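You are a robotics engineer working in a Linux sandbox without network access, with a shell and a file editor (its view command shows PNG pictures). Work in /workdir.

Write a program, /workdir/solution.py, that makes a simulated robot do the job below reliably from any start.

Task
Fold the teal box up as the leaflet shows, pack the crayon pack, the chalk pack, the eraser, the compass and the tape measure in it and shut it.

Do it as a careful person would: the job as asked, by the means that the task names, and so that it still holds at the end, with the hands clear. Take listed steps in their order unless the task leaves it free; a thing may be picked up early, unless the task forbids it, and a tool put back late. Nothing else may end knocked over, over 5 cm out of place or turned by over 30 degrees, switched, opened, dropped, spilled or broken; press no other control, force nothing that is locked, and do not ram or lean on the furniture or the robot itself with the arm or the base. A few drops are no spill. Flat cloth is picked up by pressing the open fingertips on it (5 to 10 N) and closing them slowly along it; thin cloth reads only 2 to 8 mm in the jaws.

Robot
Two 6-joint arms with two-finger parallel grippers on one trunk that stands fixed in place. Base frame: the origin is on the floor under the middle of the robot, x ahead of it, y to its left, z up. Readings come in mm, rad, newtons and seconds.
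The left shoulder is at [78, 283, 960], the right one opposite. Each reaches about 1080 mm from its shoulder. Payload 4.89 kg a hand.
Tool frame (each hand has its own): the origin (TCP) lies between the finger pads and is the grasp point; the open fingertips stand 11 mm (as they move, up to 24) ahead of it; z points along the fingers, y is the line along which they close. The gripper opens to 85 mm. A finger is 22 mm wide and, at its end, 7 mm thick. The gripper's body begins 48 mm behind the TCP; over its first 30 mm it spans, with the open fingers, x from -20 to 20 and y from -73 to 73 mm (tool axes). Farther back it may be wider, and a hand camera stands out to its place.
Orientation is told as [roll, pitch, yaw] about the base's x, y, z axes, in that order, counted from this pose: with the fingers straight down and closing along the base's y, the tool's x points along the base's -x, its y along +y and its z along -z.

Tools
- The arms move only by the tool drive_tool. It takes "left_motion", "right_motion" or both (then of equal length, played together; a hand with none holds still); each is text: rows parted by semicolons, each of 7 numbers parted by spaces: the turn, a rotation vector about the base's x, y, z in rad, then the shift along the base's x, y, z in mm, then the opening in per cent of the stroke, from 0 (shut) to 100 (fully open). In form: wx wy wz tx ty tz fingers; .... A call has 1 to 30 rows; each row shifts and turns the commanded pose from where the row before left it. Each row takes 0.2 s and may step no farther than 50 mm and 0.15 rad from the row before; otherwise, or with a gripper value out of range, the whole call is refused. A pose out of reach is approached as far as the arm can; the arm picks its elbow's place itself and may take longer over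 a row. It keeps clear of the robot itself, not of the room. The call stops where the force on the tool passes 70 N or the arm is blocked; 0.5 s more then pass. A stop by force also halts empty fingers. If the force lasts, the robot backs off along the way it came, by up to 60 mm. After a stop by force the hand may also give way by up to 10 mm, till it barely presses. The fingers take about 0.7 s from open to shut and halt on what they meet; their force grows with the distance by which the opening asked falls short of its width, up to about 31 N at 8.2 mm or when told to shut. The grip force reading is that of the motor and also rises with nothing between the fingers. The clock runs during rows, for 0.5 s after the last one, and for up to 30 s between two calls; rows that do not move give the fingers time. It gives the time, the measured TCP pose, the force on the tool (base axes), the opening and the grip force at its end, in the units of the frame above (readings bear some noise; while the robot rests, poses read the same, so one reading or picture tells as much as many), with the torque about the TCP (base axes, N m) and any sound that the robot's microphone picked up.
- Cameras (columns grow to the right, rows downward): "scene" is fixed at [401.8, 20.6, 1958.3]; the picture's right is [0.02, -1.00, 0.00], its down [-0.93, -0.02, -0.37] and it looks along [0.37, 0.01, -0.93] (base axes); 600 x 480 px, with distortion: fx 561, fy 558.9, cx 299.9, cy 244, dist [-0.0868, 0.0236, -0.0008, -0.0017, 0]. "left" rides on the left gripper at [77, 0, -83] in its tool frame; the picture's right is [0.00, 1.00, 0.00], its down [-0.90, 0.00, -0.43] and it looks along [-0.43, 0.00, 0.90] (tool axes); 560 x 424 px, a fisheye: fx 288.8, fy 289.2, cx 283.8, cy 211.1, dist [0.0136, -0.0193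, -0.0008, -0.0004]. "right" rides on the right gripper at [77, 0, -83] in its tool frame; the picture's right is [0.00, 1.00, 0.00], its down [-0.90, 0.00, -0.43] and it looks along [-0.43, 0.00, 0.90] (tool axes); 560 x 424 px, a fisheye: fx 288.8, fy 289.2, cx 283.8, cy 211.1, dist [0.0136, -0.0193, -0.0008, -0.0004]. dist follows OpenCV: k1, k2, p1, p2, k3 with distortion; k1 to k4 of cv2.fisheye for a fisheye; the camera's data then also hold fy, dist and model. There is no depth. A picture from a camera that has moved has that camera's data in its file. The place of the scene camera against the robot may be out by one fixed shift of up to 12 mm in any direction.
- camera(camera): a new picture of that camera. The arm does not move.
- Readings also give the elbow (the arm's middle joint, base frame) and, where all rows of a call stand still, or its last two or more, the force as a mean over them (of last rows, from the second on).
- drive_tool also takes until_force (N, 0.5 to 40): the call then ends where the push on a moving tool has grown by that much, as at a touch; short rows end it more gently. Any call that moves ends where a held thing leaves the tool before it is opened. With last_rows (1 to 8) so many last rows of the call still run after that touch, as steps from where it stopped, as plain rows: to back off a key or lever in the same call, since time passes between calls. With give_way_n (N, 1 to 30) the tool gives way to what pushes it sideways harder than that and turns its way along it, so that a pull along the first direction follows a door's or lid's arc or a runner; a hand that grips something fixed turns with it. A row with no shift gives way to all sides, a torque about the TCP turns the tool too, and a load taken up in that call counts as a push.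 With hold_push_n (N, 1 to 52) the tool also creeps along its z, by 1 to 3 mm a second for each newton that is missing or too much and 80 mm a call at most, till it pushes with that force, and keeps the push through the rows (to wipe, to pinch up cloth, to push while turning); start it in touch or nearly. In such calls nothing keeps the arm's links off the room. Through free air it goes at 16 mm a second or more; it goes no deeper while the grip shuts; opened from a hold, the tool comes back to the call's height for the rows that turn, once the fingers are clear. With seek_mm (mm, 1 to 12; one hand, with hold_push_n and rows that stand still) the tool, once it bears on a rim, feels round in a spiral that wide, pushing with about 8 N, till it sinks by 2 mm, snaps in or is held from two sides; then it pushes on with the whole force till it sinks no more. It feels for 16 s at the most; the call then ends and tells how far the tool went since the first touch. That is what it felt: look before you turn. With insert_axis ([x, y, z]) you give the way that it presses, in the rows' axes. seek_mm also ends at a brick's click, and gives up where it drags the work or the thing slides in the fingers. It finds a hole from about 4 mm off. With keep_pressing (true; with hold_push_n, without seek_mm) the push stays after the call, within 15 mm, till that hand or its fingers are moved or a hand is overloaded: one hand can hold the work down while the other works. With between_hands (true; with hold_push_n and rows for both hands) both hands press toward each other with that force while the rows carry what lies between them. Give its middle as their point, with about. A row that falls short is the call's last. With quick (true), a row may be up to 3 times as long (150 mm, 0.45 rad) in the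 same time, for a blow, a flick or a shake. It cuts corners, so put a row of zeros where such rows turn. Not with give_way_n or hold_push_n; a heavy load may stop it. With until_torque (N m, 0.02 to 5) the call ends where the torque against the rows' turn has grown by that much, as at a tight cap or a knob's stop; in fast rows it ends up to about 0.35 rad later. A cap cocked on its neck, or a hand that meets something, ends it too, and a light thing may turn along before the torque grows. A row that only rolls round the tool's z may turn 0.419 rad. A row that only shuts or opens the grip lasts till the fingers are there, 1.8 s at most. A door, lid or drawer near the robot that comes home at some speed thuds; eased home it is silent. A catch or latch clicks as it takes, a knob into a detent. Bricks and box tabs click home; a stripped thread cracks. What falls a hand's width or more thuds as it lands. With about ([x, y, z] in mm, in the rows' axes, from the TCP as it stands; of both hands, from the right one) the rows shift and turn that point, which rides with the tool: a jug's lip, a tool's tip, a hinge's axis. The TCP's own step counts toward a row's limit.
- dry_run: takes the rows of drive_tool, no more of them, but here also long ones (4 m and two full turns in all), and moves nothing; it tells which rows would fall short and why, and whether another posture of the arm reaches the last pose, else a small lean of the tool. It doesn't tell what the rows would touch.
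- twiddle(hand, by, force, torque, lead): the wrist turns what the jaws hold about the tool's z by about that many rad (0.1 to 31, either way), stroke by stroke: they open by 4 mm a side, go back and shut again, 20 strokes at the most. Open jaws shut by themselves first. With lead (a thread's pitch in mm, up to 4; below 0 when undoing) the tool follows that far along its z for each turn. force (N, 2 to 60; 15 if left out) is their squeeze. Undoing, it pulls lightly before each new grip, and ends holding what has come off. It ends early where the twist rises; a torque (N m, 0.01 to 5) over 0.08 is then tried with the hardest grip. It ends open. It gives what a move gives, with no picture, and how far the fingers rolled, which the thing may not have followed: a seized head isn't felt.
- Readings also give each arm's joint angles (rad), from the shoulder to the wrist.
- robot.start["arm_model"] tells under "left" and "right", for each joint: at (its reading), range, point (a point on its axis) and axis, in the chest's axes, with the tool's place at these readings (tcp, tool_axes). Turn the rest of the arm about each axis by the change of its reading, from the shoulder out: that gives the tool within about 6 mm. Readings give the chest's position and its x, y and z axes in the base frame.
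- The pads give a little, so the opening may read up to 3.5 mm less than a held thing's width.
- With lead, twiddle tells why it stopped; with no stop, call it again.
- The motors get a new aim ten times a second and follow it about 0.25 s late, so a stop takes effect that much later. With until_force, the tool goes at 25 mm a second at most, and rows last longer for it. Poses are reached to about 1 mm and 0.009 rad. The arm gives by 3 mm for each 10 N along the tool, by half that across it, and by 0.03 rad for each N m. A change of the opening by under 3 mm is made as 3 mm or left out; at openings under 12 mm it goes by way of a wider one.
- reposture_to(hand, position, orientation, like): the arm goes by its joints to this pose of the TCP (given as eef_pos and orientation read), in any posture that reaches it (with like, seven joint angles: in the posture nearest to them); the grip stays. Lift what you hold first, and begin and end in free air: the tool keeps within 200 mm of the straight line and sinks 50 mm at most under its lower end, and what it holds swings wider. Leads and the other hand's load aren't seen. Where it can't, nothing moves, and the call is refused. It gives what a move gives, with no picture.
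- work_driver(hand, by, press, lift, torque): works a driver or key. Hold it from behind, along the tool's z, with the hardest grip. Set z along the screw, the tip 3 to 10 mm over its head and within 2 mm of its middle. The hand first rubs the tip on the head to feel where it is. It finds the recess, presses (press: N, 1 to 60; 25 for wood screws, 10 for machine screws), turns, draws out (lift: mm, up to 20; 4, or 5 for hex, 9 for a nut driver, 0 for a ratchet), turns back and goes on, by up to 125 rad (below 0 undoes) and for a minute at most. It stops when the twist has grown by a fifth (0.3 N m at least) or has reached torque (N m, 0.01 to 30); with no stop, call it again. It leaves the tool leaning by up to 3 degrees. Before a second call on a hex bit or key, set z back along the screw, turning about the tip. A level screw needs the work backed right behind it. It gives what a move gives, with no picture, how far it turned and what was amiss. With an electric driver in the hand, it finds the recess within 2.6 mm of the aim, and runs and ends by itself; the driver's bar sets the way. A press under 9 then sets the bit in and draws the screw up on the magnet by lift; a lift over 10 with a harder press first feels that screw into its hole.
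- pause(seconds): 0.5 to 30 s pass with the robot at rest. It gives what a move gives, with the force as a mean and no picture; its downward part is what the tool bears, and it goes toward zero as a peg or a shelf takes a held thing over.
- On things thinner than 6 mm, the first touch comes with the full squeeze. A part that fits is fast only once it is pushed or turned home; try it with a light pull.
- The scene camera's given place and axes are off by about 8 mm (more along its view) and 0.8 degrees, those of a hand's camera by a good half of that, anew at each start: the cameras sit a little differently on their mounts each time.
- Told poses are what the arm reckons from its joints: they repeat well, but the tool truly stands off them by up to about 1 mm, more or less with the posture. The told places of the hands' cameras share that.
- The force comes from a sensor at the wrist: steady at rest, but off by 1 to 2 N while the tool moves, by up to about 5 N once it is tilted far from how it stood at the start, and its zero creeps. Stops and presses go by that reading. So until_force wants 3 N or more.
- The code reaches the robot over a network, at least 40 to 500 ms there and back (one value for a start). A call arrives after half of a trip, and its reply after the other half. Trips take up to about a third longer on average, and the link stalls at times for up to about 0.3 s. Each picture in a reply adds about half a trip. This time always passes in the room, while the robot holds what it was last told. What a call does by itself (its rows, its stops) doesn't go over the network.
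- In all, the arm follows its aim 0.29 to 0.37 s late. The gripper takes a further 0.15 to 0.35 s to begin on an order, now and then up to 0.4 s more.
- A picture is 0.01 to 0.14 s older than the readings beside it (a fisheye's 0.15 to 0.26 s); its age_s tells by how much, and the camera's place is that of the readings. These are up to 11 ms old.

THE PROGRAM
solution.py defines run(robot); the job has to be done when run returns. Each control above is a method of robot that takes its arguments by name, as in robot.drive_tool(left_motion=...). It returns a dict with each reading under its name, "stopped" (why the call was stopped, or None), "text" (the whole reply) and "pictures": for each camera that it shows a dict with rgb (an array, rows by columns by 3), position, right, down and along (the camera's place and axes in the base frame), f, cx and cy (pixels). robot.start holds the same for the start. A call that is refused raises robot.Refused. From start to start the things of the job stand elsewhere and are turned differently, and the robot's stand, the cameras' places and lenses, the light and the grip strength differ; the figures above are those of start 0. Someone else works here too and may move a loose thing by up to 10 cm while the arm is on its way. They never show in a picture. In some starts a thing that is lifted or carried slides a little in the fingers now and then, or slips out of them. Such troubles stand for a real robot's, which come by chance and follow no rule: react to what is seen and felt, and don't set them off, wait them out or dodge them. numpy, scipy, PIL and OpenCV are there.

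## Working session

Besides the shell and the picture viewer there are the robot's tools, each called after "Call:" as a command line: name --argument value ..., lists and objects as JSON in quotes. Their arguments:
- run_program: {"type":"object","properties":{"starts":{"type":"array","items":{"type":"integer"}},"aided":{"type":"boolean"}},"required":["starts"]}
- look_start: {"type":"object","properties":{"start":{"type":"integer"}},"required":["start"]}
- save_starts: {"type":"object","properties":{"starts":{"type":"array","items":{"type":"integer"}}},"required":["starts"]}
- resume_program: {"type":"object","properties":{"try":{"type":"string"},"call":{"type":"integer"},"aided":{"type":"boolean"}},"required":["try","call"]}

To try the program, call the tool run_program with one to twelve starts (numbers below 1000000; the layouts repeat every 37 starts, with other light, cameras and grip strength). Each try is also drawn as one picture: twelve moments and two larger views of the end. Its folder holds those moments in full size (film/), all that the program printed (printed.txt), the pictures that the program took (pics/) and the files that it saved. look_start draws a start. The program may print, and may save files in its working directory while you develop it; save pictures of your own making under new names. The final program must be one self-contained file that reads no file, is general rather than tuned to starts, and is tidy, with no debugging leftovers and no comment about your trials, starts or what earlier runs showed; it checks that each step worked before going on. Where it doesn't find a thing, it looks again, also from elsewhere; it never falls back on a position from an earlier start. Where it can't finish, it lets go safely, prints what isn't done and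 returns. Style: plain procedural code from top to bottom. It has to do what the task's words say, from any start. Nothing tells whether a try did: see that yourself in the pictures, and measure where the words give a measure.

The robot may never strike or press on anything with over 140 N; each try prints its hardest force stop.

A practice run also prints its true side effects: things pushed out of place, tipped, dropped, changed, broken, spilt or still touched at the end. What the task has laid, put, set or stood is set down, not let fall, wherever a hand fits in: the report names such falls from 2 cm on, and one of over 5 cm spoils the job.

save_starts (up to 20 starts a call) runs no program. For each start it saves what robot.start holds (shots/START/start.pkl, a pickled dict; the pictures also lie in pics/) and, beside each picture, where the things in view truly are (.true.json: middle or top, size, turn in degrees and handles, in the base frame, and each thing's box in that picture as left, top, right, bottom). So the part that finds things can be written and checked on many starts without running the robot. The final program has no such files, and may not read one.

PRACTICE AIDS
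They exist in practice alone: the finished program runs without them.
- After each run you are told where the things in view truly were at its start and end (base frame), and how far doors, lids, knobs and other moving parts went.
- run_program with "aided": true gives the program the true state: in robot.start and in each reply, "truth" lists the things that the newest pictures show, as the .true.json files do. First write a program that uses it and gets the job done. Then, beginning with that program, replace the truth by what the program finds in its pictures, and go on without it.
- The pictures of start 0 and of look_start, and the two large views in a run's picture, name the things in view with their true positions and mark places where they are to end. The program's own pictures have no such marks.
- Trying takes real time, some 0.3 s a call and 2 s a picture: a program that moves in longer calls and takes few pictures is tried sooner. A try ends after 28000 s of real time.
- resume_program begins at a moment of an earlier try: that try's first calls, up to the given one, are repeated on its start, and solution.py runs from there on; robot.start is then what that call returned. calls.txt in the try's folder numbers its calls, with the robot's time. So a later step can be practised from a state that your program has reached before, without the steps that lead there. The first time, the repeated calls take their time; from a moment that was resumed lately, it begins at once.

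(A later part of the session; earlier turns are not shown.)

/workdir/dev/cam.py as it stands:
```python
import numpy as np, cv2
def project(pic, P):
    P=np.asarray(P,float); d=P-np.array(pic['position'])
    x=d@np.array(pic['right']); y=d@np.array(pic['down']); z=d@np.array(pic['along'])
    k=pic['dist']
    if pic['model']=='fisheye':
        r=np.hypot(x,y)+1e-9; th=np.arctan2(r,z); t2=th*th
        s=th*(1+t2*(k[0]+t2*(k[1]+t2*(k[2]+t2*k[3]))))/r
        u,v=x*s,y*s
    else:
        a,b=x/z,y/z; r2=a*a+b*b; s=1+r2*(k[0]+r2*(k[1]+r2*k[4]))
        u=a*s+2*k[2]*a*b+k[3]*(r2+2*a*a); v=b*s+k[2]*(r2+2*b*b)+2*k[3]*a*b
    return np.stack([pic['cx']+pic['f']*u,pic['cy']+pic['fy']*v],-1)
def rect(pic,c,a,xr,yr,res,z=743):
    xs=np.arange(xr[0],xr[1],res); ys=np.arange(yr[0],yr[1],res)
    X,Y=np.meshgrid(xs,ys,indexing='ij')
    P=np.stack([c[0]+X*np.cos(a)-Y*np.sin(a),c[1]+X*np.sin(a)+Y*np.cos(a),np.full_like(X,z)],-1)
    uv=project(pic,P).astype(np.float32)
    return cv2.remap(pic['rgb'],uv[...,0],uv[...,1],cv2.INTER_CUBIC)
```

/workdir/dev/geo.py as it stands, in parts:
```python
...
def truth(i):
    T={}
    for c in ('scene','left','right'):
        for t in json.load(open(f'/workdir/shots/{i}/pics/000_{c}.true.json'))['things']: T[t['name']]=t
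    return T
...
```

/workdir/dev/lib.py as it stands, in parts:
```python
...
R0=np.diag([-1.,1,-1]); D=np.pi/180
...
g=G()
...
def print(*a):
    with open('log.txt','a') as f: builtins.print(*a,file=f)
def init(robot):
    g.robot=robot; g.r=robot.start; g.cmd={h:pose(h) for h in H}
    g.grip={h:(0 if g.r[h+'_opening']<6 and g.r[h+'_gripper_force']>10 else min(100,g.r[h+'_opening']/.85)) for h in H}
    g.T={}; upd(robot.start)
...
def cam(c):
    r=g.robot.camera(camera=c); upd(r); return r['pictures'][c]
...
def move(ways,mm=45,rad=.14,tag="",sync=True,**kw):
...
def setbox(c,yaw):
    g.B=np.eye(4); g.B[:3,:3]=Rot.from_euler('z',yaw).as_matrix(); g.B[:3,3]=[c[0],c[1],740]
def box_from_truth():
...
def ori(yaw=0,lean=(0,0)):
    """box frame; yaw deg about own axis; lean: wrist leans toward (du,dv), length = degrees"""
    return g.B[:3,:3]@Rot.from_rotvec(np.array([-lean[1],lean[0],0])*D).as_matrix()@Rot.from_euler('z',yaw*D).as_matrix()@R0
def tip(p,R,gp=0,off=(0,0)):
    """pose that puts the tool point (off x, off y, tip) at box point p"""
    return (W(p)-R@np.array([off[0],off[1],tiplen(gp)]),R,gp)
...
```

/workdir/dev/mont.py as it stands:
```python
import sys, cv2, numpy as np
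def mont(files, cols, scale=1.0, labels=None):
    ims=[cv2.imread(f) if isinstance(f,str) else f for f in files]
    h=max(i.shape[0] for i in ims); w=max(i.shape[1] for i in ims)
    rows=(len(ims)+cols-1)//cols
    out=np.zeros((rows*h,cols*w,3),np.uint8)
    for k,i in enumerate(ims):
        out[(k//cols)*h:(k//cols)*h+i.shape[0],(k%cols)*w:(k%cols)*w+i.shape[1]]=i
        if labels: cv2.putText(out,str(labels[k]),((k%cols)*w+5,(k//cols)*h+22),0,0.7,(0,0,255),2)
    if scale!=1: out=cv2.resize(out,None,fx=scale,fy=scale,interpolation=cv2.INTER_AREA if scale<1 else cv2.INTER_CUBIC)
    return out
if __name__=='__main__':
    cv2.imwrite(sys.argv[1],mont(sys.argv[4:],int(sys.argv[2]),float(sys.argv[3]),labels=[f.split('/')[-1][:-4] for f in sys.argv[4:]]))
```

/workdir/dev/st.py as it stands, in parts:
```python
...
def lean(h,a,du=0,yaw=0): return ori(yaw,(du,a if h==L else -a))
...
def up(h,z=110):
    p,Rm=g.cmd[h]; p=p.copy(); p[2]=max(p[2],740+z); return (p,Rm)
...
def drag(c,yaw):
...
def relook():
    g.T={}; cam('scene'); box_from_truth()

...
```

View /workdir/start0/pics/000_scene.png

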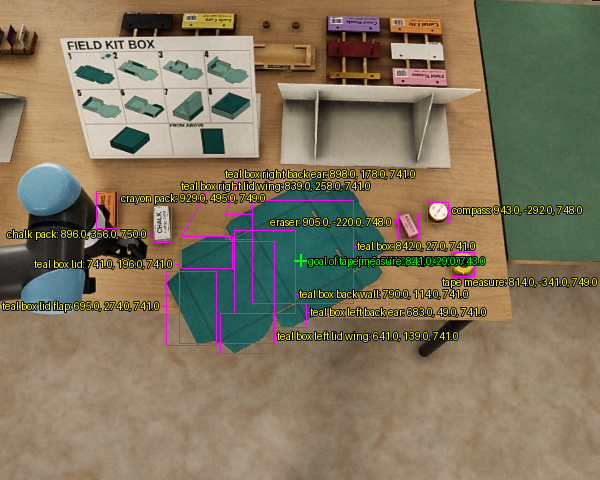

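```bash
cd /workdir; cat dev/l; cat dev/geo.py; cat dev/zoom.py; cat dev/kin.py; for n in 031 032; do echo "== $n"; cat runs/${n}_start3/log.txt | sed -E 's/([LR](side|frontear|backear))=[0-9-]+ //g' | cut -c1-200; done; ls runs/04[02]_start3/pics runs/03[129]_start3/pics
```

```text
#!/bin/bash
cat $(ls -d /workdir/runs/* | tail -${2:-1} | head -1)/log.txt | sed -E "s/${1:-XXXX}//g; s/ t0//; s/, 741.0\]/]/; s/stopped in row.*changed by.*/UF/" | sed -E "s/ e\[[^]]*\]| o0.0//g; s/backear/be/g; s/frontear/fe/g; s/ +/ /g; s/box \[([0-9]+).0, ([0-9-]+).0\]/@\1,\2/" | grep -v "^box" | grep -v "^ *$" | cut -c1-${W:-230}
import json,pickle,numpy as np,collections
def truth(i):
    T={}
    for c in ('scene','left','right'):
        for t in json.load(open(f'/workdir/shots/{i}/pics/000_{c}.true.json'))['things']: T[t['name']]=t
    return T
if __name__=='__main__':
    acc=collections.defaultdict(lambda:collections.defaultdict(list))
    for i in range(37):
        T=truth(i); b=T['teal box inside']; 
        a=np.radians(b['yaw'])
        c=np.array(b['top'][:2])
        if 'teal box lid flap' in T:
            d=np.array(T['teal box lid flap']['centre'][:2])-c; a=np.arctan2(d[1],d[0])-np.pi/2
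        R=np.array([[np.cos(a),np.sin(a)],[-np.sin(a),np.cos(a)]])
        for n,t in T.items():
            if n.startswith('teal'):
                for k in ('centre','pivot'):
                    if k in t: acc[n][k].append(np.r_[R@(np.array(t[k][:2])-c),t[k][2]])
                if 'handles' in t: acc[n]['h'].append(np.r_[R@(np.array(t['handles'][0][:2])-c),0])
                if 'axis' in t: acc[n]['axis'].append(np.r_[R@np.array(t['axis'][:2]),0]); acc[n]['so'].append(t['shut_open'])
    for n in acc:
        print(n,len(acc[n]['centre']),{k:np.round(np.median(v,0),1).tolist() for k,v in acc[n].items() if len(v)})
    print(truth(1))
import sys,glob,json; sys.path.insert(0,'/workdir/dev')
from cam import *; from mont import mont
# usage: zoom.py run cols pattern... ; scene pictures are cropped round (x,y)
run=sorted(glob.glob('/workdir/runs/'+sys.argv[1]+'*'))[-1]; cols=int(sys.argv[2]); fs=[]
for p in sys.argv[3:]:
    if p.startswith('-'): fs+=sorted(glob.glob(run+'/pics/*.png'))[int(p):]
    else: fs+=sorted(glob.glob(run+'/'+('' if '/' in p else 'pics/')+p+'*.png'))
ims=[]
for f in fs:
    im=cv2.imread(f)
    if im.shape[1]==600:
        c=json.load(open(sorted(glob.glob(run+'/pics/*_scene.json'))[0])); u,v=project(c,[740,20,770]).astype(int)
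        u=min(max(u,140),460); v=min(max(v,106),374)
        im=cv2.resize(im[v-106:v+106,u-140:u+140],None,fx=2,fy=2,interpolation=cv2.INTER_CUBIC)
    ims.append(np.clip(255*(im/255.)**.75,0,255).astype(np.uint8))
cv2.imwrite('/workdir/v/a.png',mont(ims,cols,1,[f.split('/')[-1][:-4] for f in fs]))
import numpy as np, pickle
from scipy.spatial.transform import Rotation as Rot
AM=pickle.load(open('/workdir/shots/3/start.pkl','rb'))['arm_model']
R0=np.diag([-1.,1,-1]); D=np.pi/180
IDX=[0,1,3,4,5,6]
def rotm(a,t):
    K=np.array([[0,-a[2],a[1]],[a[2],0,-a[0]],[-a[1],a[0],0]]); return np.eye(3)+np.sin(t)*K+(1-np.cos(t))*K@K
def fk(h,q):
    m=AM[h]; R=np.eye(3); t=np.array([0,0,960.]); pts=[];ax=[]
    for k,i in enumerate(IDX):
        a=np.array(m['axis'][i]); a/=np.linalg.norm(a); p=np.array(m['point'][i])
        pts.append(R@p+t); ax.append(R@a)
        Q=rotm(a,q[k]-m['at'][i]); t=t+R@(p-Q@p); R=R@Q
    return R@np.array(m['tcp'])+t, R@np.array(m['tool_axes']).T, np.array(pts), np.array(ax)
def ik(h,p,R,q0=None):
    m=AM[h]; lo,hi=np.array(m['range'])[IDX].T
    q=np.array(m['at'])[IDX] if q0 is None else q0.copy()
    for it in range(80):
        p1,R1,pts,ax=fk(h,q); e=np.r_[(p-p1)/300,Rot.from_matrix(R@R1.T).as_rotvec()]
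        if np.linalg.norm(e)<1e-4: break
        J=np.r_[np.cross(ax,p1-pts).T/300,ax.T]
        dq=J.T@np.linalg.solve(J@J.T+1e-3*np.eye(6),e); dq*=min(1,.3/np.abs(dq).max()); q=np.clip(q+dq,lo,hi)
    return q,np.linalg.norm(e)*300
def ori(yaw=0,lean=(0,0)):
    return Rot.from_rotvec(np.array([-lean[1],lean[0],0])*D).as_matrix()@Rot.from_euler('z',yaw*D).as_matrix()@R0
if __name__=='__main__':
    for lean in [(0,0),(0,-15),(0,-30),(0,-45),(-10,-30),(-15,0),(-30,0),(15,0),(0,15)]:
        R=ori(0,lean); row=[]
        for y in (-300,-200,-100,0,100,200,300):
            q=None;best=0
            for x in range(600,1200,10):
                q,e=ik('right',np.array([x,y,740.])-R[:,2]*24,R,q)
                if e>1 or q[2]<.25: break
                best=x
            row.append(best)
        print(lean,row)
== 031
[159] along r: p[ 54.7 -94.5 100.3] e[-0.3 -0.2  0.1] F[ 0.3 -0.9  0.5] o0.0 frontwall=79 innerwall=25 walltop=6 box [764.0, -54.0, 741.0] 0.0 t0
[161] opened p[  54.7 -118.4   83.4] F[ 1.4 -0.7  0.9] o60.5 frontwall=80 innerwall=25 walltop=6 box [764.0, -54.0, 741.0] 0.0 t0  
[163] lean p[ 55.2 -81.4  75.9] F[ 0.6 -1.2  3.9] o62.0 frontwall=90 innerwall=42 walltop=15 box [765.0, -54.0, 741.0] 0.0 t0  
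[165] roll78 p[ 55.3 -69.5  76.8] F[ 0.8 -0.8  5.3] o44.3 frontwall=90 innerwall=51 walltop=17 box [765.0, -54.0, 741.0] 0.0 t0  
[167] roll92 p[ 55.3 -69.2  67.9] F[ 0.8 -0.1  5.7] o45.6 frontwall=90 innerwall=70 walltop=18 box [765.0, -54.0, 741.0] 0.0 t0  
[168] roll105 p[ 55.4 -69.5  60.5] F[1.8 0.1 5.5] o45.6 frontwall=90 innerwall=88 walltop=18 box [765.0, -54.0, 741.0] 0.0 t0  
[169] roll118 p[ 55.8 -70.8  58.3] F[ 0.1 -4.   9.3] o38.8 frontwall=90 innerwall=105 walltop=18 box [765.0, -54.0, 741.0] 0.0 t0  
[171] roll130 p[ 55.5 -69.7  53.5] F[1.2 0.2 3.7] o34.1 frontwall=90 innerwall=114 walltop=14 box [765.0, -54.0, 741.0] 0.0 t0  
[172] roll142 p[ 55.  -70.8  50.9] F[ 1.5 -0.2  3.7] o28.5 frontwall=89 innerwall=123 walltop=15 box [765.0, -54.0, 741.0] 0.0 t0  
[176] roll153 p[ 55.  -71.1  48.7] F[-0.7  2.3  2.6] o23.6 frontwall=89 innerwall=134 walltop=13 box [765.0, -54.0, 741.0] 0.0 t0 x1 
[178] roll164 p[ 54.8 -71.3  47.5] F[-1.7  4.7  2.9] o19.5 frontwall=90 innerwall=137 walltop=18 box [765.0, -54.0, 741.0] 0.0 t0 x1 
[181] 12.5 p[ 55.  -71.2  46.2] F[-3.2  6.3  7.6] o17.1 frontwall=91 innerwall=134 walltop=28 box [765.0, -54.0, 741.0] 0.0 t0  
[184] over l: p[-83.9 -67.   85.2] e[-0.9 -1.1 -1.5] F[0.6 0.9 1.3] o0.0 frontwall=91 innerwall=130 walltop=35 box [766.0, -56.0, 742.0] 0.0 t0
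[186] press54 p[-83.6 -66.5  79.5] F[1.  0.7 1.1] o0.0 frontwall=91 innerwall=130 walltop=36 box [766.0, -56.0, 742.0] 0.0 t0  
[187] press50 p[-83.6 -66.4  79. ] F[0.6 1.2 7.2] o0.0 frontwall=91 innerwall=130 walltop=36 box [766.0, -56.0, 742.0] 0.0 t0  
[188] press46 p[-83.6 -66.8  78.5] F[-0.4  2.1 14.8] o0.0 backwall=-1 frontwall=91 innerwall=129 walltop=38 box [766.0, -56.0, 742.0] 0.0 t1  
[189] press42 p[-83.5 -66.9  78.3] F[-1.4  2.7 20.3] o0.0 backwall=-1 frontwall=91 innerwall=128 walltop=40 box [766.0, -56.0, 742.0] 0.0 t1  
[191] press38 p[-83.4 -66.8  77.8] F[-3.3  3.4 27.6] o0.0 backwall=-1 frontwall=90 innerwall=126 walltop=43 box [766.0, -56.0, 743.0] 0.0 t1  
[194] pinch p[ 56.3 -76.3  43.8] F[ 3.6 -2.   0.9] o9.3 backwall=-1 frontwall=91 innerwall=122 walltop=57 box [766.0, -56.0, 743.0] 1.0 t1  
[-3.5  4.8 25.3]
[195] press35 p[-83.3 -66.   76.2] F[-4.5  6.3 29.9] o0.0 backwall=-1 frontwall=91 innerwall=121 walltop=58 box [766.0, -56.0, 743.0] 1.0 t1  
[196] press32 p[-83.3 -65.8  76. ] F[-6.   5.3 35.1] o0.0 backwall=-1 frontwall=91 innerwall=121 walltop=59 box [766.0, -56.0, 743.0] 1.0 t1  
[199] open p[ 55.2 -75.   43. ] F[ 0.8 -0.3  0. ] o84.9 backwall=-1 frontwall=89 innerwall=98 walltop=74 box [766.0, -56.0, 743.0] 1.0 t1  
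[201] up p[-83.3 -66.3 128.9] F[0.5 0.4 0.3] o0.0 frontwall=52 innerwall=80 walltop=39 box [766.0, -56.0, 742.0] 1.0 t0  
[203] up r: p[ 55.6 -75.3 149.5] e[ 0.6 -0.1 -0.5] F[ 0.3 -0.1 -0.4] o84.9 frontwall=52 innerwall=80 walltop=39 box [766.0, -56.0, 742.0] 1.0 t0
box [765.8 -54.3] 0.8983650703041042 7
== 032
[200] more p[-84.7 -64.5  74.5] F[-3.6  3.9 38.7] o0.0 backwall=-1 frontwall=89 innerwall=98 walltop=74 box [766.0, -56.0, 743.0] 1.0 t2  
[201] more p[-84.6 -64.4  74.3] F[-5.3  4.3 46.3] o0.0 backwall=-1 frontwall=89 innerwall=97 walltop=74 box [766.0, -56.0, 743.0] 1.0 t1  
[202] more p[-84.6 -64.9  74.3] F[-6.5  4.6 53.3] o0.0 backwall=-1 frontwall=89 innerwall=97 walltop=74 box [766.0, -56.0, 744.0] 1.0 t2  
[205] close30 p[ 55.  -75.6  41.9] F[ 0.5 -0.1  0.1] o30.4 backwall=-1 frontwall=89 innerwall=96 walltop=74 box [766.0, -56.0, 743.0] 1.0 t1  
[206] close16 p[ 55.3 -75.3  42.9] F[0.8 1.2 0.1] o16.4 backwall=-1 frontwall=89 innerwall=96 walltop=75 box [767.0, -57.0, 743.0] 1.0 t1  
[208] pinch p[ 55.1 -76.2  43.2] F[0.9 0.5 0.4] o13.3 backwall=-1 frontwall=89 innerwall=102 walltop=72 box [767.0, -58.0, 742.0] 1.0 t0  
[-4.9  5.5 53.6]
[210] open20 p[ 54.4 -76.   42.5] F[ 0.4 -0.4  0.1] o19.5 backwall=-1 frontwall=89 innerwall=102 walltop=71 box [768.0, -58.0, 743.0] 1.0 t1  
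[-4.1  4.4 53.7]
[212] pinch p[ 54.7 -76.2  42.4] F[ 1.3 -2.9 -0.1] o9.3 backwall=-1 frontwall=90 innerwall=107 walltop=74 box [767.0, -57.0, 742.0] 1.0 t1  
[-5.7  7.2 54.2]
[216] open p[ 55.4 -75.6  43.2] F[ 0.7 -0.  -0.1] o85.2 frontwall=89 innerwall=87 walltop=92 box [762.0, -65.0, 741.0] 2.0 t0  
    heard: click, click
[217] up p[-85.3 -64.1 130.8] F[0.9 0.7 0.2] o0.0 frontwall=89 innerwall=87 walltop=92 box [762.0, -65.0, 741.0] 2.0 t0  
[219] up r: p[ 54.7 -75.7 149.6] e[-0.3 -0.7 -0.4] F[ 0.8 -0.2 -0.4] o85.2 frontwall=89 innerwall=87 walltop=92 box [762.0, -65.0, 741.0] 2.0 t0
box [762.2 -63.2] 2.220697080531889 5
runs/031_start3/pics:
103_right.json
103_right.png
106_left.json
106_left.png
113_left.json
113_left.png
114_right.json
114_right.png
122_right.json
122_right.png
123_scene.json
123_scene.png

runs/032_start3/pics:
134_right.json
134_right.png
135_scene.json
135_scene.png

runs/039_start3/pics:
167_scene.json
167_scene.png
178_scene.json
178_scene.png
193_right.json
193_right.png
194_scene.json
194_scene.png

runs/040_start3/pics:
200_right.json
200_right.png
209_right.json
209_right.png
219_right.json
219_right.png
220_scene.json
220_scene.png

runs/042_start3/pics:
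200_scene.json
200_scene.png
213_right.json
213_right.png
223_right.json
223_right.png
224_scene.json
224_scene.png
```

View /workdir/v/blank_raw.png

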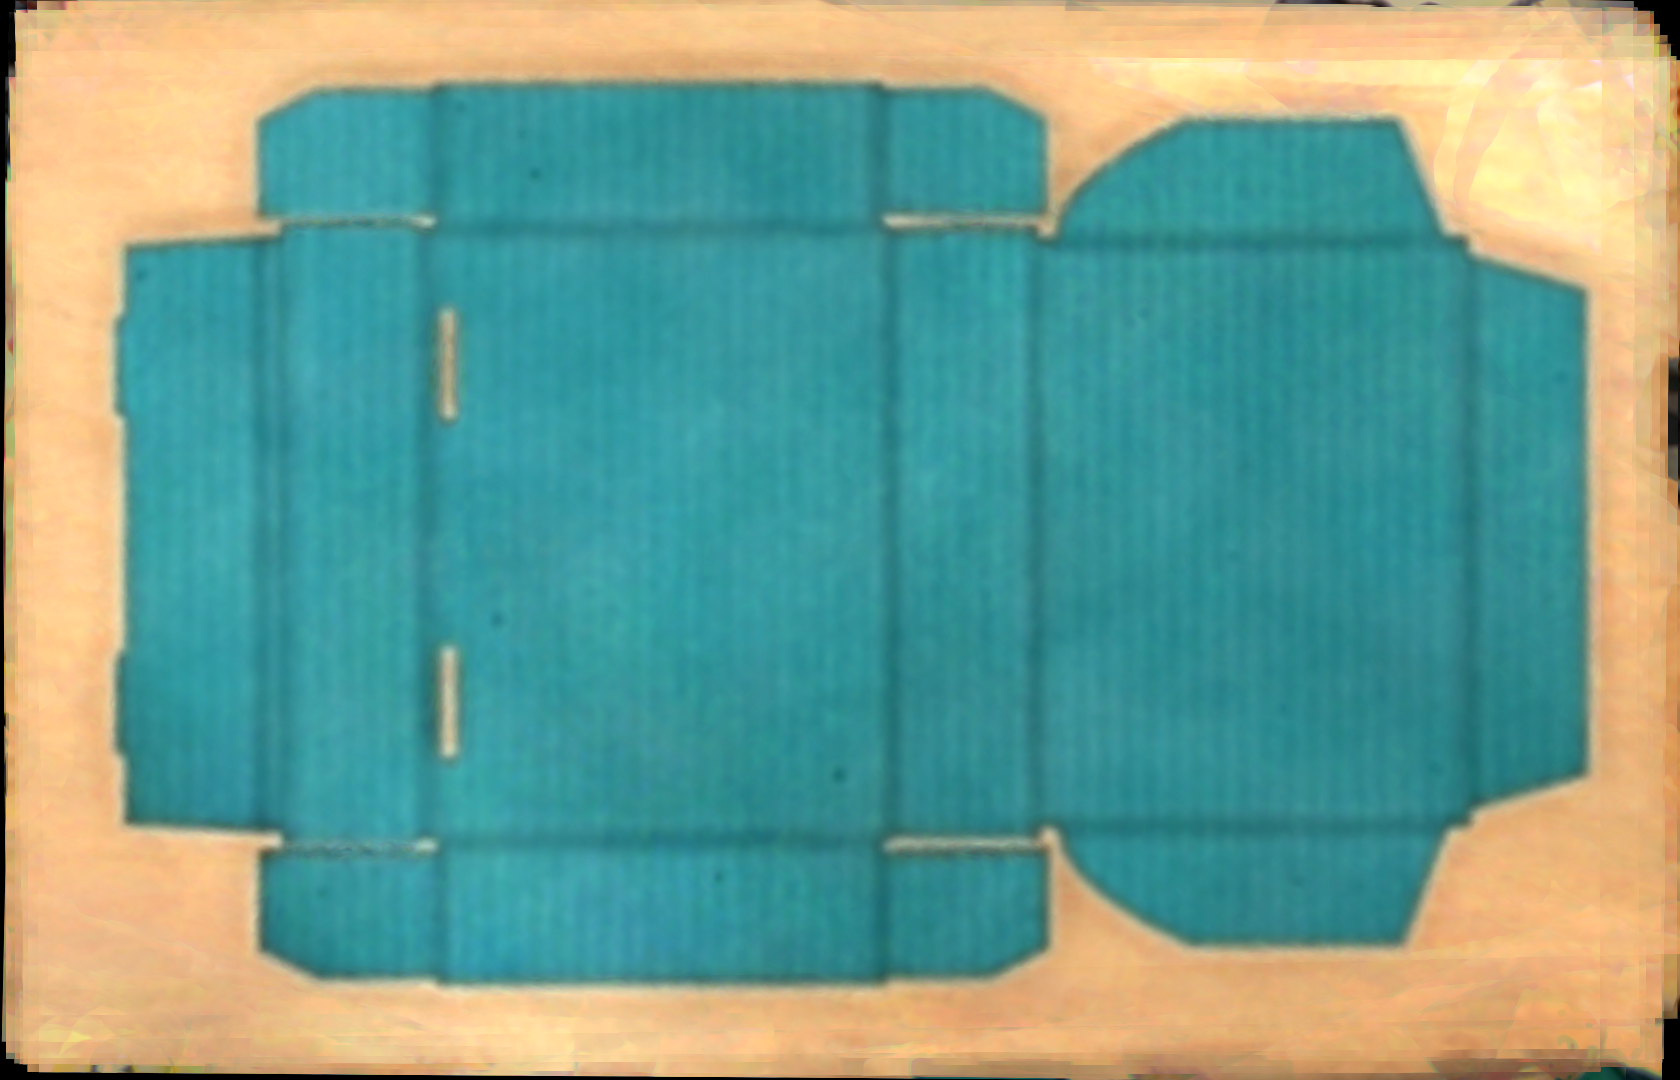

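```bash
cd /workdir; python3 - <<'E'
import sys; sys.path.insert(0,'dev')
import cv2,glob,numpy as np
from mont import mont
fs=['runs/031_start3/pics/103_right.png','runs/031_start3/pics/106_left.png','runs/032_start3/pics/134_right.png','runs/039_start3/pics/193_right.png','runs/042_start3/pics/223_right.png','shots/3/pics/000_left.png']
cv2.imwrite('v/a.png',mont([cv2.imread(f) for f in fs],3,1,[f[-22:] for f in fs]))
fs=['runs/032_start3/pics/135_scene.png','runs/039_start3/pics/178_scene.png']
cv2.imwrite('v/b.png',mont([cv2.imread(f) for f in fs],2,1,[f[-22:] for f in fs]))
E
python3 - <<'E'
import pickle
s=pickle.load(open('/workdir/shots/3/start.pkl','rb'))
print([k for k in s]); p=s['pictures']; print({c:{k:(v if k!='rgb' else v.shape) for k,v in p[c].items()} for c in p})
E
```

```text
['stopped', 'text', 'clock', 'left_eef_pos', 'left_orientation', 'left_ft_force', 'left_wrist_torque', 'left_opening', 'left_gripper_force', 'left_joint angles', 'left_elbow', 'right_eef_pos', 'right_orientation', 'right_ft_force', 'right_wrist_torque', 'right_opening', 'right_gripper_force', 'right_joint angles', 'right_elbow', 'chest position', 'chest axes', 'pictures', 'arm_model']
{'scene': {'position': array([ 340.5,  -23.2, 2152.7]), 'right': array([-0.0549, -0.9985,  0.    ]), 'down': array([-0.9359,  0.0515, -0.3486]), 'along': array([ 0.3481, -0.0191, -0.9373]), 'f': 592.5, 'cx': 299.9, 'cy': 244.0, 'fy': 590.3, 'dist': array([-0.0868,  0.0236, -0.0008, -0.0017,  0.    ]), 'model': 'radial', 'age_s': 0.067, 'rgb': (480, 600, 3)}, 'right': {'position': array([ 544. , -306.1, 1132.4]), 'right': array([-2.e-04,  1.e+00, -7.e-04]), 'down': array([9.024e-01, 5.000e-04, 4.309e-01]), 'along': array([ 4.309e-01, -5.000e-04, -9.024e-01]), 'f': 288.8, 'cx': 283.8, 'cy': 211.1, 'fy':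 289.2, 'dist': array([ 0.0136, -0.0193, -0.0008, -0.0004]), 'model': 'fisheye', 'age_s': 0.228, 'rgb': (424, 560, 3)}, 'left': {'position': array([ 465.7,  136.7, 1117.5]), 'right': array([ 3.2e-03,  1.0e+00, -4.0e-04]), 'down': array([ 0.9016, -0.0027,  0.4325]), 'along': array([ 0.4325, -0.0018, -0.9016]), 'f': 288.8, 'cx': 283.8, 'cy': 211.1, 'fy': 289.2, 'dist': array([ 0.0136, -0.0193, -0.0008, -0.0004]), 'model': 'fisheye', 'age_s': 0.19, 'rgb': (424, 560, 3)}}
```

View /workdir/v/a.png

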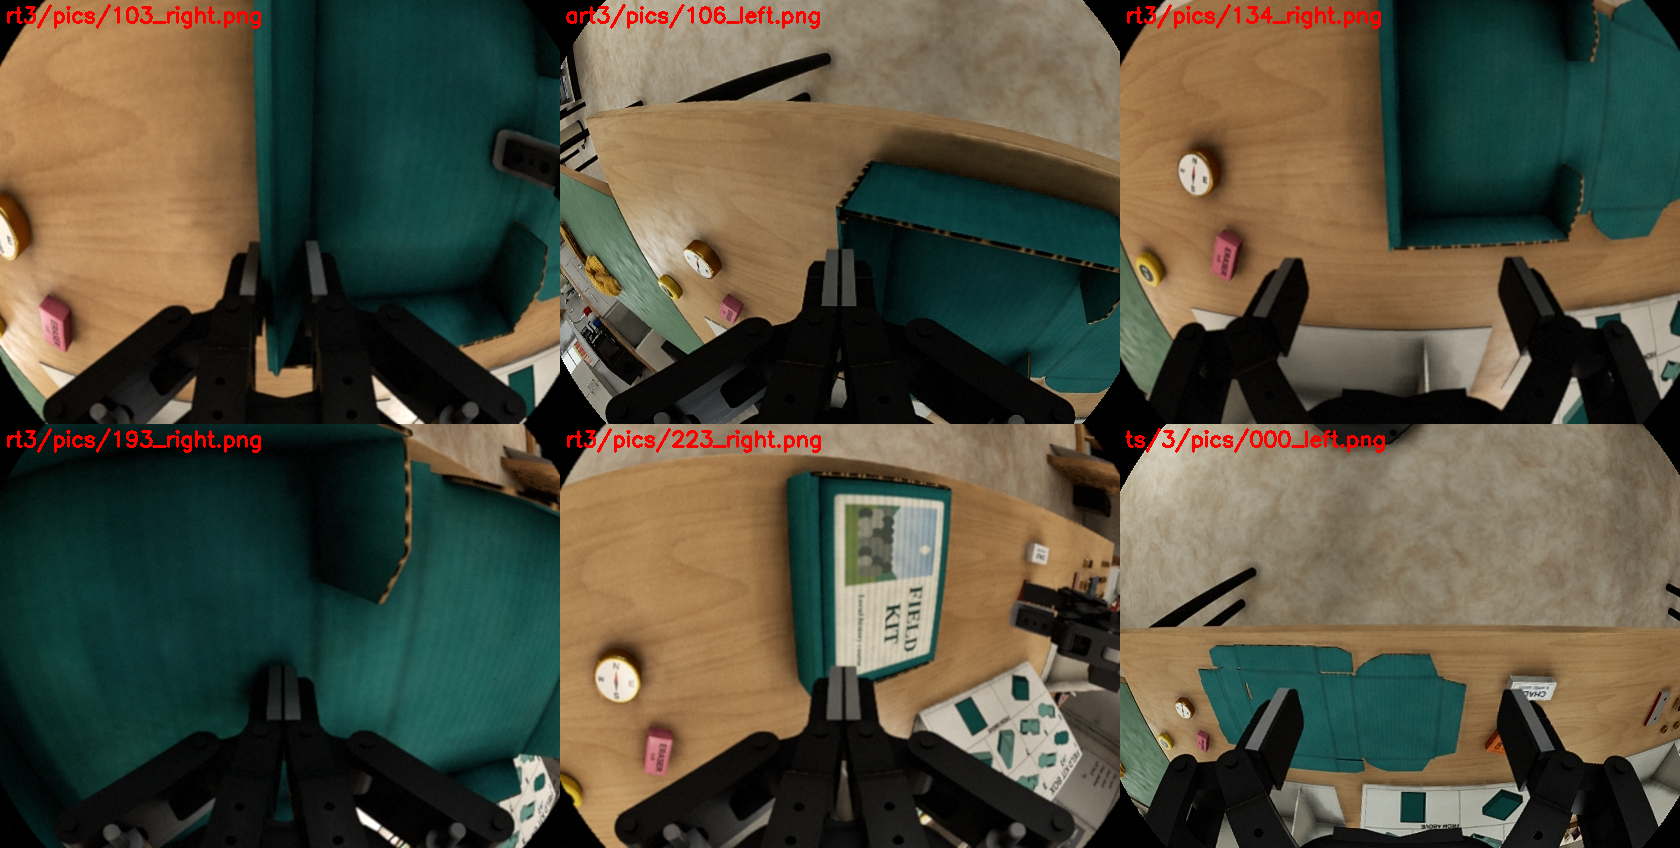

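View /workdir/v/b.png

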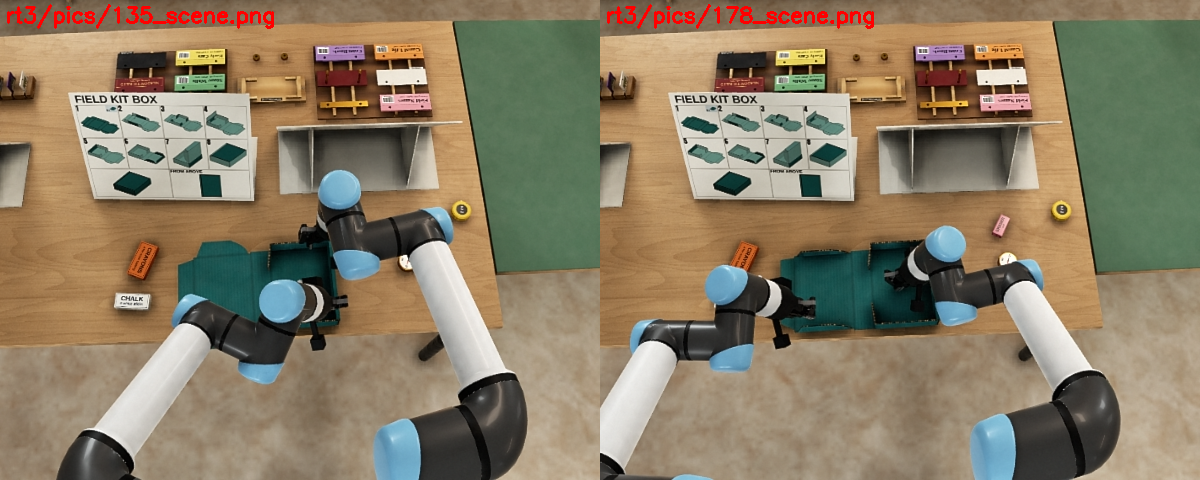

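```bash
cd /workdir; cat dev/edge.py; cat dev/room.py; python3 - <<'E'
import sys; sys.path.insert(0,'dev')
from geo import *
for i in range(37):
    T=truth(i); b=T['teal box inside']
    s=f"{i:2d} {b['top'][0]:.0f},{b['top'][1]:.0f},{b['yaw']:.0f} |"
    for n in ('crayon pack','chalk pack','eraser','compass','tape measure'):
        t=T.get(n); s+=f" {t['centre'][0]:.0f},{t['centre'][1]:.0f},{t['yaw']:.0f}" if t else ' -'
    print(s)
print(T['tape measure'],T['compass'],T['eraser'],T['chalk pack'])
E
```

```text
import sys; sys.path.insert(0,'dev')
from cam import *; from geo import truth; import pickle
for i in range(37):
    s=pickle.load(open(f'shots/{i}/start.pkl','rb')); b=truth(i)['teal box']
    im=cv2.GaussianBlur(rect(s['pictures']['scene'],(0,0),0,(500.,780),(-400.,600),2,740).astype(np.float32),(0,0),1)
    l=np.log(im+10); d=(l[3:]-l[:-3]); sat=d[...,0]-d[...,2]
    best=[]
    for sl in np.arange(-.05,.051,.005):
        M=np.float32([[1,0,0],[sl,1,-sl*200]]); w=cv2.warpAffine(sat,M,sat.shape[::-1],flags=cv2.WARP_INVERSE_MAP|cv2.INTER_LINEAR)
        sc=np.clip(w,-.1,.1).mean(1); best.append((sc.max(),500+2*sc.argmax()+3,sl))
    m=max(best); print(i,b['centre'][:2],b['yaw'],'edge',m[1],round(m[2],3),round(float(m[0]),3),'d',b['centre'][0]-m[1], end=' | ' if i%2==0 else '\n')
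import sys; sys.path.insert(0,'/workdir/dev')
from geo import truth
import numpy as np, cv2
N=['crayon pack','chalk pack','eraser','compass','tape measure']
half=np.array([(75,-181),(103,-133),(150,-133),(150,126),(138,175),(138,250),(81,306)],float)
out=np.vstack([half,half[::-1]*(-1,1)])
def rect(t):
    a=np.radians(t['yaw']); R=np.array([[np.cos(a),-np.sin(a)],[np.sin(a),np.cos(a)]])
    return np.array([(i,j) for i in (-.5,0,.5) for j in (-.5,0,.5)])*t['size'][:2]@R.T+t['centre'][:2]
def clear(c,a,pts):
    R=np.array([[np.cos(a),-np.sin(a)],[np.sin(a),np.cos(a)]]); P=(out@R.T+c).astype(np.float32)
    return min(-cv2.pointPolygonTest(P,(float(p[0]),float(p[1])),True) for p in pts)
for i in range(37):
    T=truth(i); b=T['teal box']; c0=np.array(b['centre'][:2]); a0=np.radians(b['yaw']); m=1 if abs(a0)<1.6 else -1
    its={n:T[n] for n in N if n in T}; pts=np.vstack([rect(t) for t in its.values()])
    a1=0 if m>0 else np.pi; x=min(c0[0],765)
    res=[]
    for y in range(-130,21,30):
        c1=np.array([x,m*y]); res.append(min(clear(c0+(c1-c0)*t,a0+(a1-a0)*t,pts) for t in np.linspace(.3,1,8)))
    far=[(n[:4],int(np.hypot(t['centre'][0]-78,abs(t['centre'][1])-283))) for n,t in its.items() if np.hypot(t['centre'][0]-78,abs(t['centre'][1])-283)>860]
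    print(i,c0.astype(int),int(b['yaw']),len(its),'c0 %d'%clear(c0,a0,pts),np.round(res).astype(int),''.join('L' if t['centre'][1]>c0[1] else 'R' for t in its.values()),far)
 0 841,29,31 | 929,495,7 896,356,9 905,-220,-157 943,-292,55 814,-341,179
 1 756,159,167 | 825,525,-99 751,432,9 909,-176,-11 835,-229,-98 680,-302,-136
 2 796,-120,-6 | 852,254,144 758,390,110 770,-340,-81 643,-378,-165 839,-396,-157
 3 812,-66,0 | 844,332,158 738,352,-94 911,-321,-29 814,-328,69 950,-482,-7
 4 783,28,-7 | 870,415,-144 736,429,-171 711,-298,-92 789,-301,-126 798,-389,-1
 5 760,-57,6 | 838,440,-163 862,311,118 732,-388,163 852,-408,-20 879,-280,11
 6 793,-39,23 | 949,448,108 731,447,-179 834,-279,164 957,-254,-172 821,-354,-135
 7 772,41,-3 | 912,476,-78 690,422,-120 763,-205,77 911,-245,-165 791,-348,-116
 8 794,40,-5 | 853,498,-7 727,432,139 907,-188,141 777,-226,142 760,-332,-139
 9 774,52,7 | 844,478,97 715,429,-63 847,-332,-65 732,-241,-33 841,-244,135
10 832,76,21 | 871,562,162 881,440,7 706,-174,123 877,-382,99 899,-176,72
11 760,-18,-9 | 856,426,-106 751,361,177 767,-315,44 808,-407,86 905,-232,-60
12 758,-61,-2 | 749,420,14 786,318,-123 860,-424,168 809,-337,-22 673,-312,-57
13 802,-84,-15 | 840,432,133 702,296,61 782,-374,-37 961,-472,77 923,-298,31
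14 767,145,-9 | 866,533,-82 720,542,71 723,-141,16 912,-263,-17 699,-221,-101
15 772,-35,18 | 714,339,-24 857,415,-174 719,-295,-93 756,-404,-100 860,-289,-3
16 803,-33,0 | 672,319,-142 846,365,144 908,-332,81 836,-458,109 744,-441,-62
17 824,-158,18 | 790,380,-155 837,260,-77 700,-374,106 921,-453,88 954,-344,161
18 818,-97,3 | 749,352,-160 950,231,88 731,-335,-176 897,-340,23 926,-414,178
19 792,-94,18 | 849,432,157 867,256,-157 956,-346,-99 864,-359,-5 721,-409,173
20 773,4,6 | 793,480,-132 739,342,17 844,-263,102 914,-237,-104 891,-418,46
21 805,-54,18 | 922,355,-7 778,424,-9 948,-343,-88 864,-296,100 763,-441,132
22 753,12,3 | 854,449,-134 721,408,-130 767,-336,83 845,-282,-134 742,-247,-87
23 810,8,1 | 823,399,-171 713,484,-118 712,-274,18 861,-241,-72 807,-368,76
24 757,-56,17 | 744,351,-102 843,357,-136 907,-288,-61 772,-298,43 795,-397,-51
25 801,-73,-9 | 853,316,-6 717,275,-79 840,-519,-164 829,-389,-156 684,-358,-6
26 759,-23,-1 | 882,387,144 690,359,-56 880,-433,82 860,-322,-115 760,-320,-52
27 758,-24,5 | 735,400,52 900,449,-164 778,-274,5 910,-249,-120 811,-353,53
28 787,-38,24 | 896,328,113 791,419,30 853,-353,-103 877,-279,-85 938,-413,49
29 805,-136,6 | 784,389,-61 909,292,63 809,-374,-94 887,-400,-93 727,-428,79
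30 814,28,-9 | 920,521,121 877,370,177 709,-222,-34 944,-231,-59 847,-272,98
31 783,135,21 | 873,493,-110 741,526,52 785,-148,-107 898,-88,174 836,-254,-61
32 763,-11,16 | 831,465,16 846,338,-95 698,-296,-54 713,-415,151 888,-377,-127
33 750,17,18 | 889,405,-164 709,407,-179 713,-405,-89 872,-387,49 903,-222,115
34 789,55,1 | 704,432,15 886,434,56 806,-380,-15 887,-211,173 717,-248,113
35 827,-47,29 | 890,299,-167 748,356,140 796,-299,-108 727,-287,-160 883,-307,-147
36 750,-33,6 | 824,366,-163 692,357,-59 649,-292,-113 766,-292,-160 891,-235,22
{'name': 'tape measure', 'centre': [891.0, -235.0, 749.0], 'size': [54.0, 50.0, 19.0], 'yaw': 22.0, 'tilt': 0, 'foot_top_z': [740.0, 759.0], 'box': [261, 288, 286, 311]} {'name': 'compass', 'centre': [766.0, -292.0, 748.0], 'size': [48.0, 48.0, 17.0], 'yaw': -160.0, 'tilt': 0, 'foot_top_z': [740.0, 757.0], 'box': [226, 234, 254, 262]} {'name': 'eraser', 'centre': [649.0, -292.0, 748.0], 'size': [56.0, 26.0, 17.0], 'yaw': -113.0, 'tilt': 0, 'foot_top_z': [740.0, 757.0], 'box': [216, 171, 254, 201]} {'name': 'chalk pack', 'centre': [692.0, 357.0, 750.0], 'size': [84.0, 36.0, 20.0], 'yaw': -59.0, 'tilt': 0, 'foot_top_z': [740.0, 760.0], 'box': [524, 190, 553, 225]}
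```

```bash
cd /workdir; python3 - <<'E'
import pickle,numpy as np
np.set_printoptions(precision=2,suppress=True,linewidth=200)
for i in range(0,37,3):
    s=pickle.load(open(f'shots/{i}/start.pkl','rb'))
    print(i,s['left_eef_pos'],s['left_orientation'],s['right_eef_pos'],s['right_orientation'],s['pictures']['scene']['position'],s['pictures']['scene']['f'])
print(s['arm_model']['left']['range'])
P=np.array([[pickle.load(open(f'shots/{i}/start.pkl','rb'))[k] for k in ('left_eef_pos','right_eef_pos','left_orientation','right_orientation')] for i in range(37)]); print(P.min(0),P.max(0))
E
grep -h -i "left the tool\|stopped in row" runs/0[23]*/log.txt | sed -E 's/.*t[0-9] //' | sort | uniq -c | sort -rn | head -8; head -c 600 runs/031_start3/calls.txt; ls runs/031_start3
```

```text
0 [716.4, 369.2, 1008.7] [0.0, 0.0, 0.0] [392.9, -610.9, 1004.2] [0.0, 0.002, 0.0] [ 401.8   20.6 1958.3] 561.0
3 [543.4, 137.1, 1034.2] [0.0, -0.002, -0.003] [621.8, -306.3, 1050.0] [0.0, 0.0, 0.0] [ 340.5  -23.2 2152.7] 592.5
6 [552.2, 248.4, 993.6] [0.0, 0.0, 0.0] [689.3, -284.6, 988.7] [0.0, 0.0, 0.0] [ 534.8  -34.8 1842.9] 472.7
9 [582.7, 283.0, 987.7] [0.0, 0.0, 0.0] [651.1, -244.5, 971.7] [0.0, 0.0, 0.0] [ 299.6 -402.3 1552. ] 537.2
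12 [544.4, 131.7, 1031.3] [0.0, 0.0, 0.0] [693.7, -297.0, 1038.7] [0.0, -0.002, 0.0] [ 455.9   82.6 1806.4] 444.4
15 [538.5, 155.9, 1013.7] [0.0, -0.002, 0.0] [714.4, -275.9, 978.6] [0.0, 0.0, 0.0] [ 498.2   59.  1837.4] 504.4
18 [549.8, 109.8, 1060.7] [0.0, 0.0, 0.0] [661.1, -444.3, 1033.0] [0.002, 0.0, 0.0] [ 389.9 -140.9 2102.9] 592.5
21 [540.2, 150.0, 1080.1] [0.0, 0.0, 0.0] [553.9, -264.4, 1070.8] [0.0, 0.0, 0.0] [ 597.   263.2 1799.9] 467.2
24 [652.6, 264.5, 1074.9] [-0.002, 0.0, 0.002] [619.4, -389.4, 1008.1] [0.0, 0.0, 0.0] [ 512.9 -228.9 1775.2] 563.3
27 [627.2, 222.2, 1040.9] [0.0, 0.0, 0.0] [640.1, -301.1, 990.9] [0.0, 0.0, 0.0] [ 495.3 -146.5 1799. ] 517.8
30 [603.1, 300.5, 1040.9] [0.0, 0.002, 0.0] [391.8, -604.2, 1023.9] [0.0, 0.0, -0.001] [ 339.6 -605.6 1773.5] 592.5
33 [648.2, 233.0, 1061.7] [0.0, 0.0, 0.0] [671.5, -336.1, 1007.1] [0.0, 0.002, -0.002] [ 467.6  -64.2 1826.6] 523.0
36 [638.3, 201.8, 1059.5] [0.0, 0.0, 0.0] [565.1, -215.3, 1081.3] [0.0, 0.0, -0.002] [ 212.2   70.5 2081.3] 592.5
[[-2.96706, 2.96706], [-1.65806, 1.95477], [0.0, 0.0], [0.03491, 2.86234], [-1.15192, 4.76475], [-2.96706, 2.96706], [-3.05433, 3.05433]]
[[ 380.2   98.   972.1]
 [ 391.8 -610.9  971.7]
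 [  -0.    -0.    -0. ]
 [  -0.    -0.    -0. ]] [[ 716.4  638.1 1080.1]
 [ 714.4 -107.2 1081.3]
 [   0.     0.     0. ]
 [   0.     0.     0. ]]
      6  stopped in row 1 (left hand): the force on the tool changed by as much as was asked; the commanded pose now lies on the row's line, as far along as the tool got
      3 stopped in row 1 (right hand): the held thing left the tool; the commanded pose is now the
      2     stopped in row 1 (right hand): the held thing left the tool; the commanded pose is now the measured one
      1  stopped in row 1 (left hand): the force on the tool passed its limit at 70 N (the readings are from after the stop); the commanded pose is now the measured one
1 3.2 s drive_tool
2 6.5 s drive_tool
3 8.0 s drive_tool
4 8.3 s camera
5 8.7 s camera
6 11.6 s drive_tool
7 13.7 s drive_tool
8 17.4 s drive_tool
9 20.8 s drive_tool
10 22.3 s drive_tool
11 26.8 s drive_tool
12 37.5 s pause
13 39.5 s drive_tool
14 40.7 s drive_tool
15 41.0 s camera
16 44.1 s drive_tool
17 48.4 s drive_tool
18 59.1 s pause
19 61.0 s drive_tool
20 62.1 s drive_tool
21 62.4 s camera
22 62.9 s camera
23 65.1 s drive_tool
24 69.0 s drive_tool
25 72.8 s pause
26 74.7 s drive_tool
27 76.0 s drive_tool
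28 78.5 s drive_tool
29 82.4 s drive_tool
30 86.2 s pause
31 88.1 s drive_tool
32 calls.txt
film
film.png
log.txt
pics
printed.txt
solution.py
```

```bash
cd /workdir; cat > solution.py <<'E'
import sys; sys.path.insert(0,'/workdir/dev')
from st import *
import pickle
N=['crayon pack','chalk pack','eraser','compass','tape measure']
def run(robot):
    init(robot); out=[]
    def shot(c,tag):
        p=cam(c); out.append((tag,c,p,dict(g.now),g.r))
    move({L:[(np.array([400,420,1020.]),R0,0)]*2,R:[(np.array([400,-420,1020.]),R0,0)]*2},tag='park')
    shot('scene','scene'); box_from_truth()
    c=g.B[:2,3].copy()
    drag((min(c[0],770),np.clip(c[1],-130,120)),0.)
    move({L:[tip((-150,350,200),ori())],R:[tip((-150,-350,200),ori())]},tag='off')
    relook()
    for h,s,v in ((R,-1,-40),(L,1,140)):
        for k,(p,Rm) in enumerate((((15,v,220),lean(h,10)),((0,60-s*100,200),ori(-90*s,(0,s*10))),((-20,60+s*100,130),lean(h,25,-10)),((10,60,200),ori(60*s,(-10,0))))):
            w=tip(p,Rm); move({h:[w,w,w]},tag='view'); shot(h,f'cal{k}')
        move({h:[tip((-150,s*350,200),ori())]},tag='off')
    T=dict(g.T); setbox((0,0),0)
    for n in N:
        t=T[n]; h=L if t['centre'][1]>0 else R
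        for z,a in ((130,0),(45,(t['yaw']+90)%180-90)):
            w=tip((t['centre'][0]-(20 if z>100 else 0),t['centre'][1],z),ori(a,(-5,0)),100); move({h:[up(h,150),w,w,w]},tag=n); shot(h,n)
    pickle.dump(out,open('data.pkl','wb'))
E
```

```text
(no output)
```

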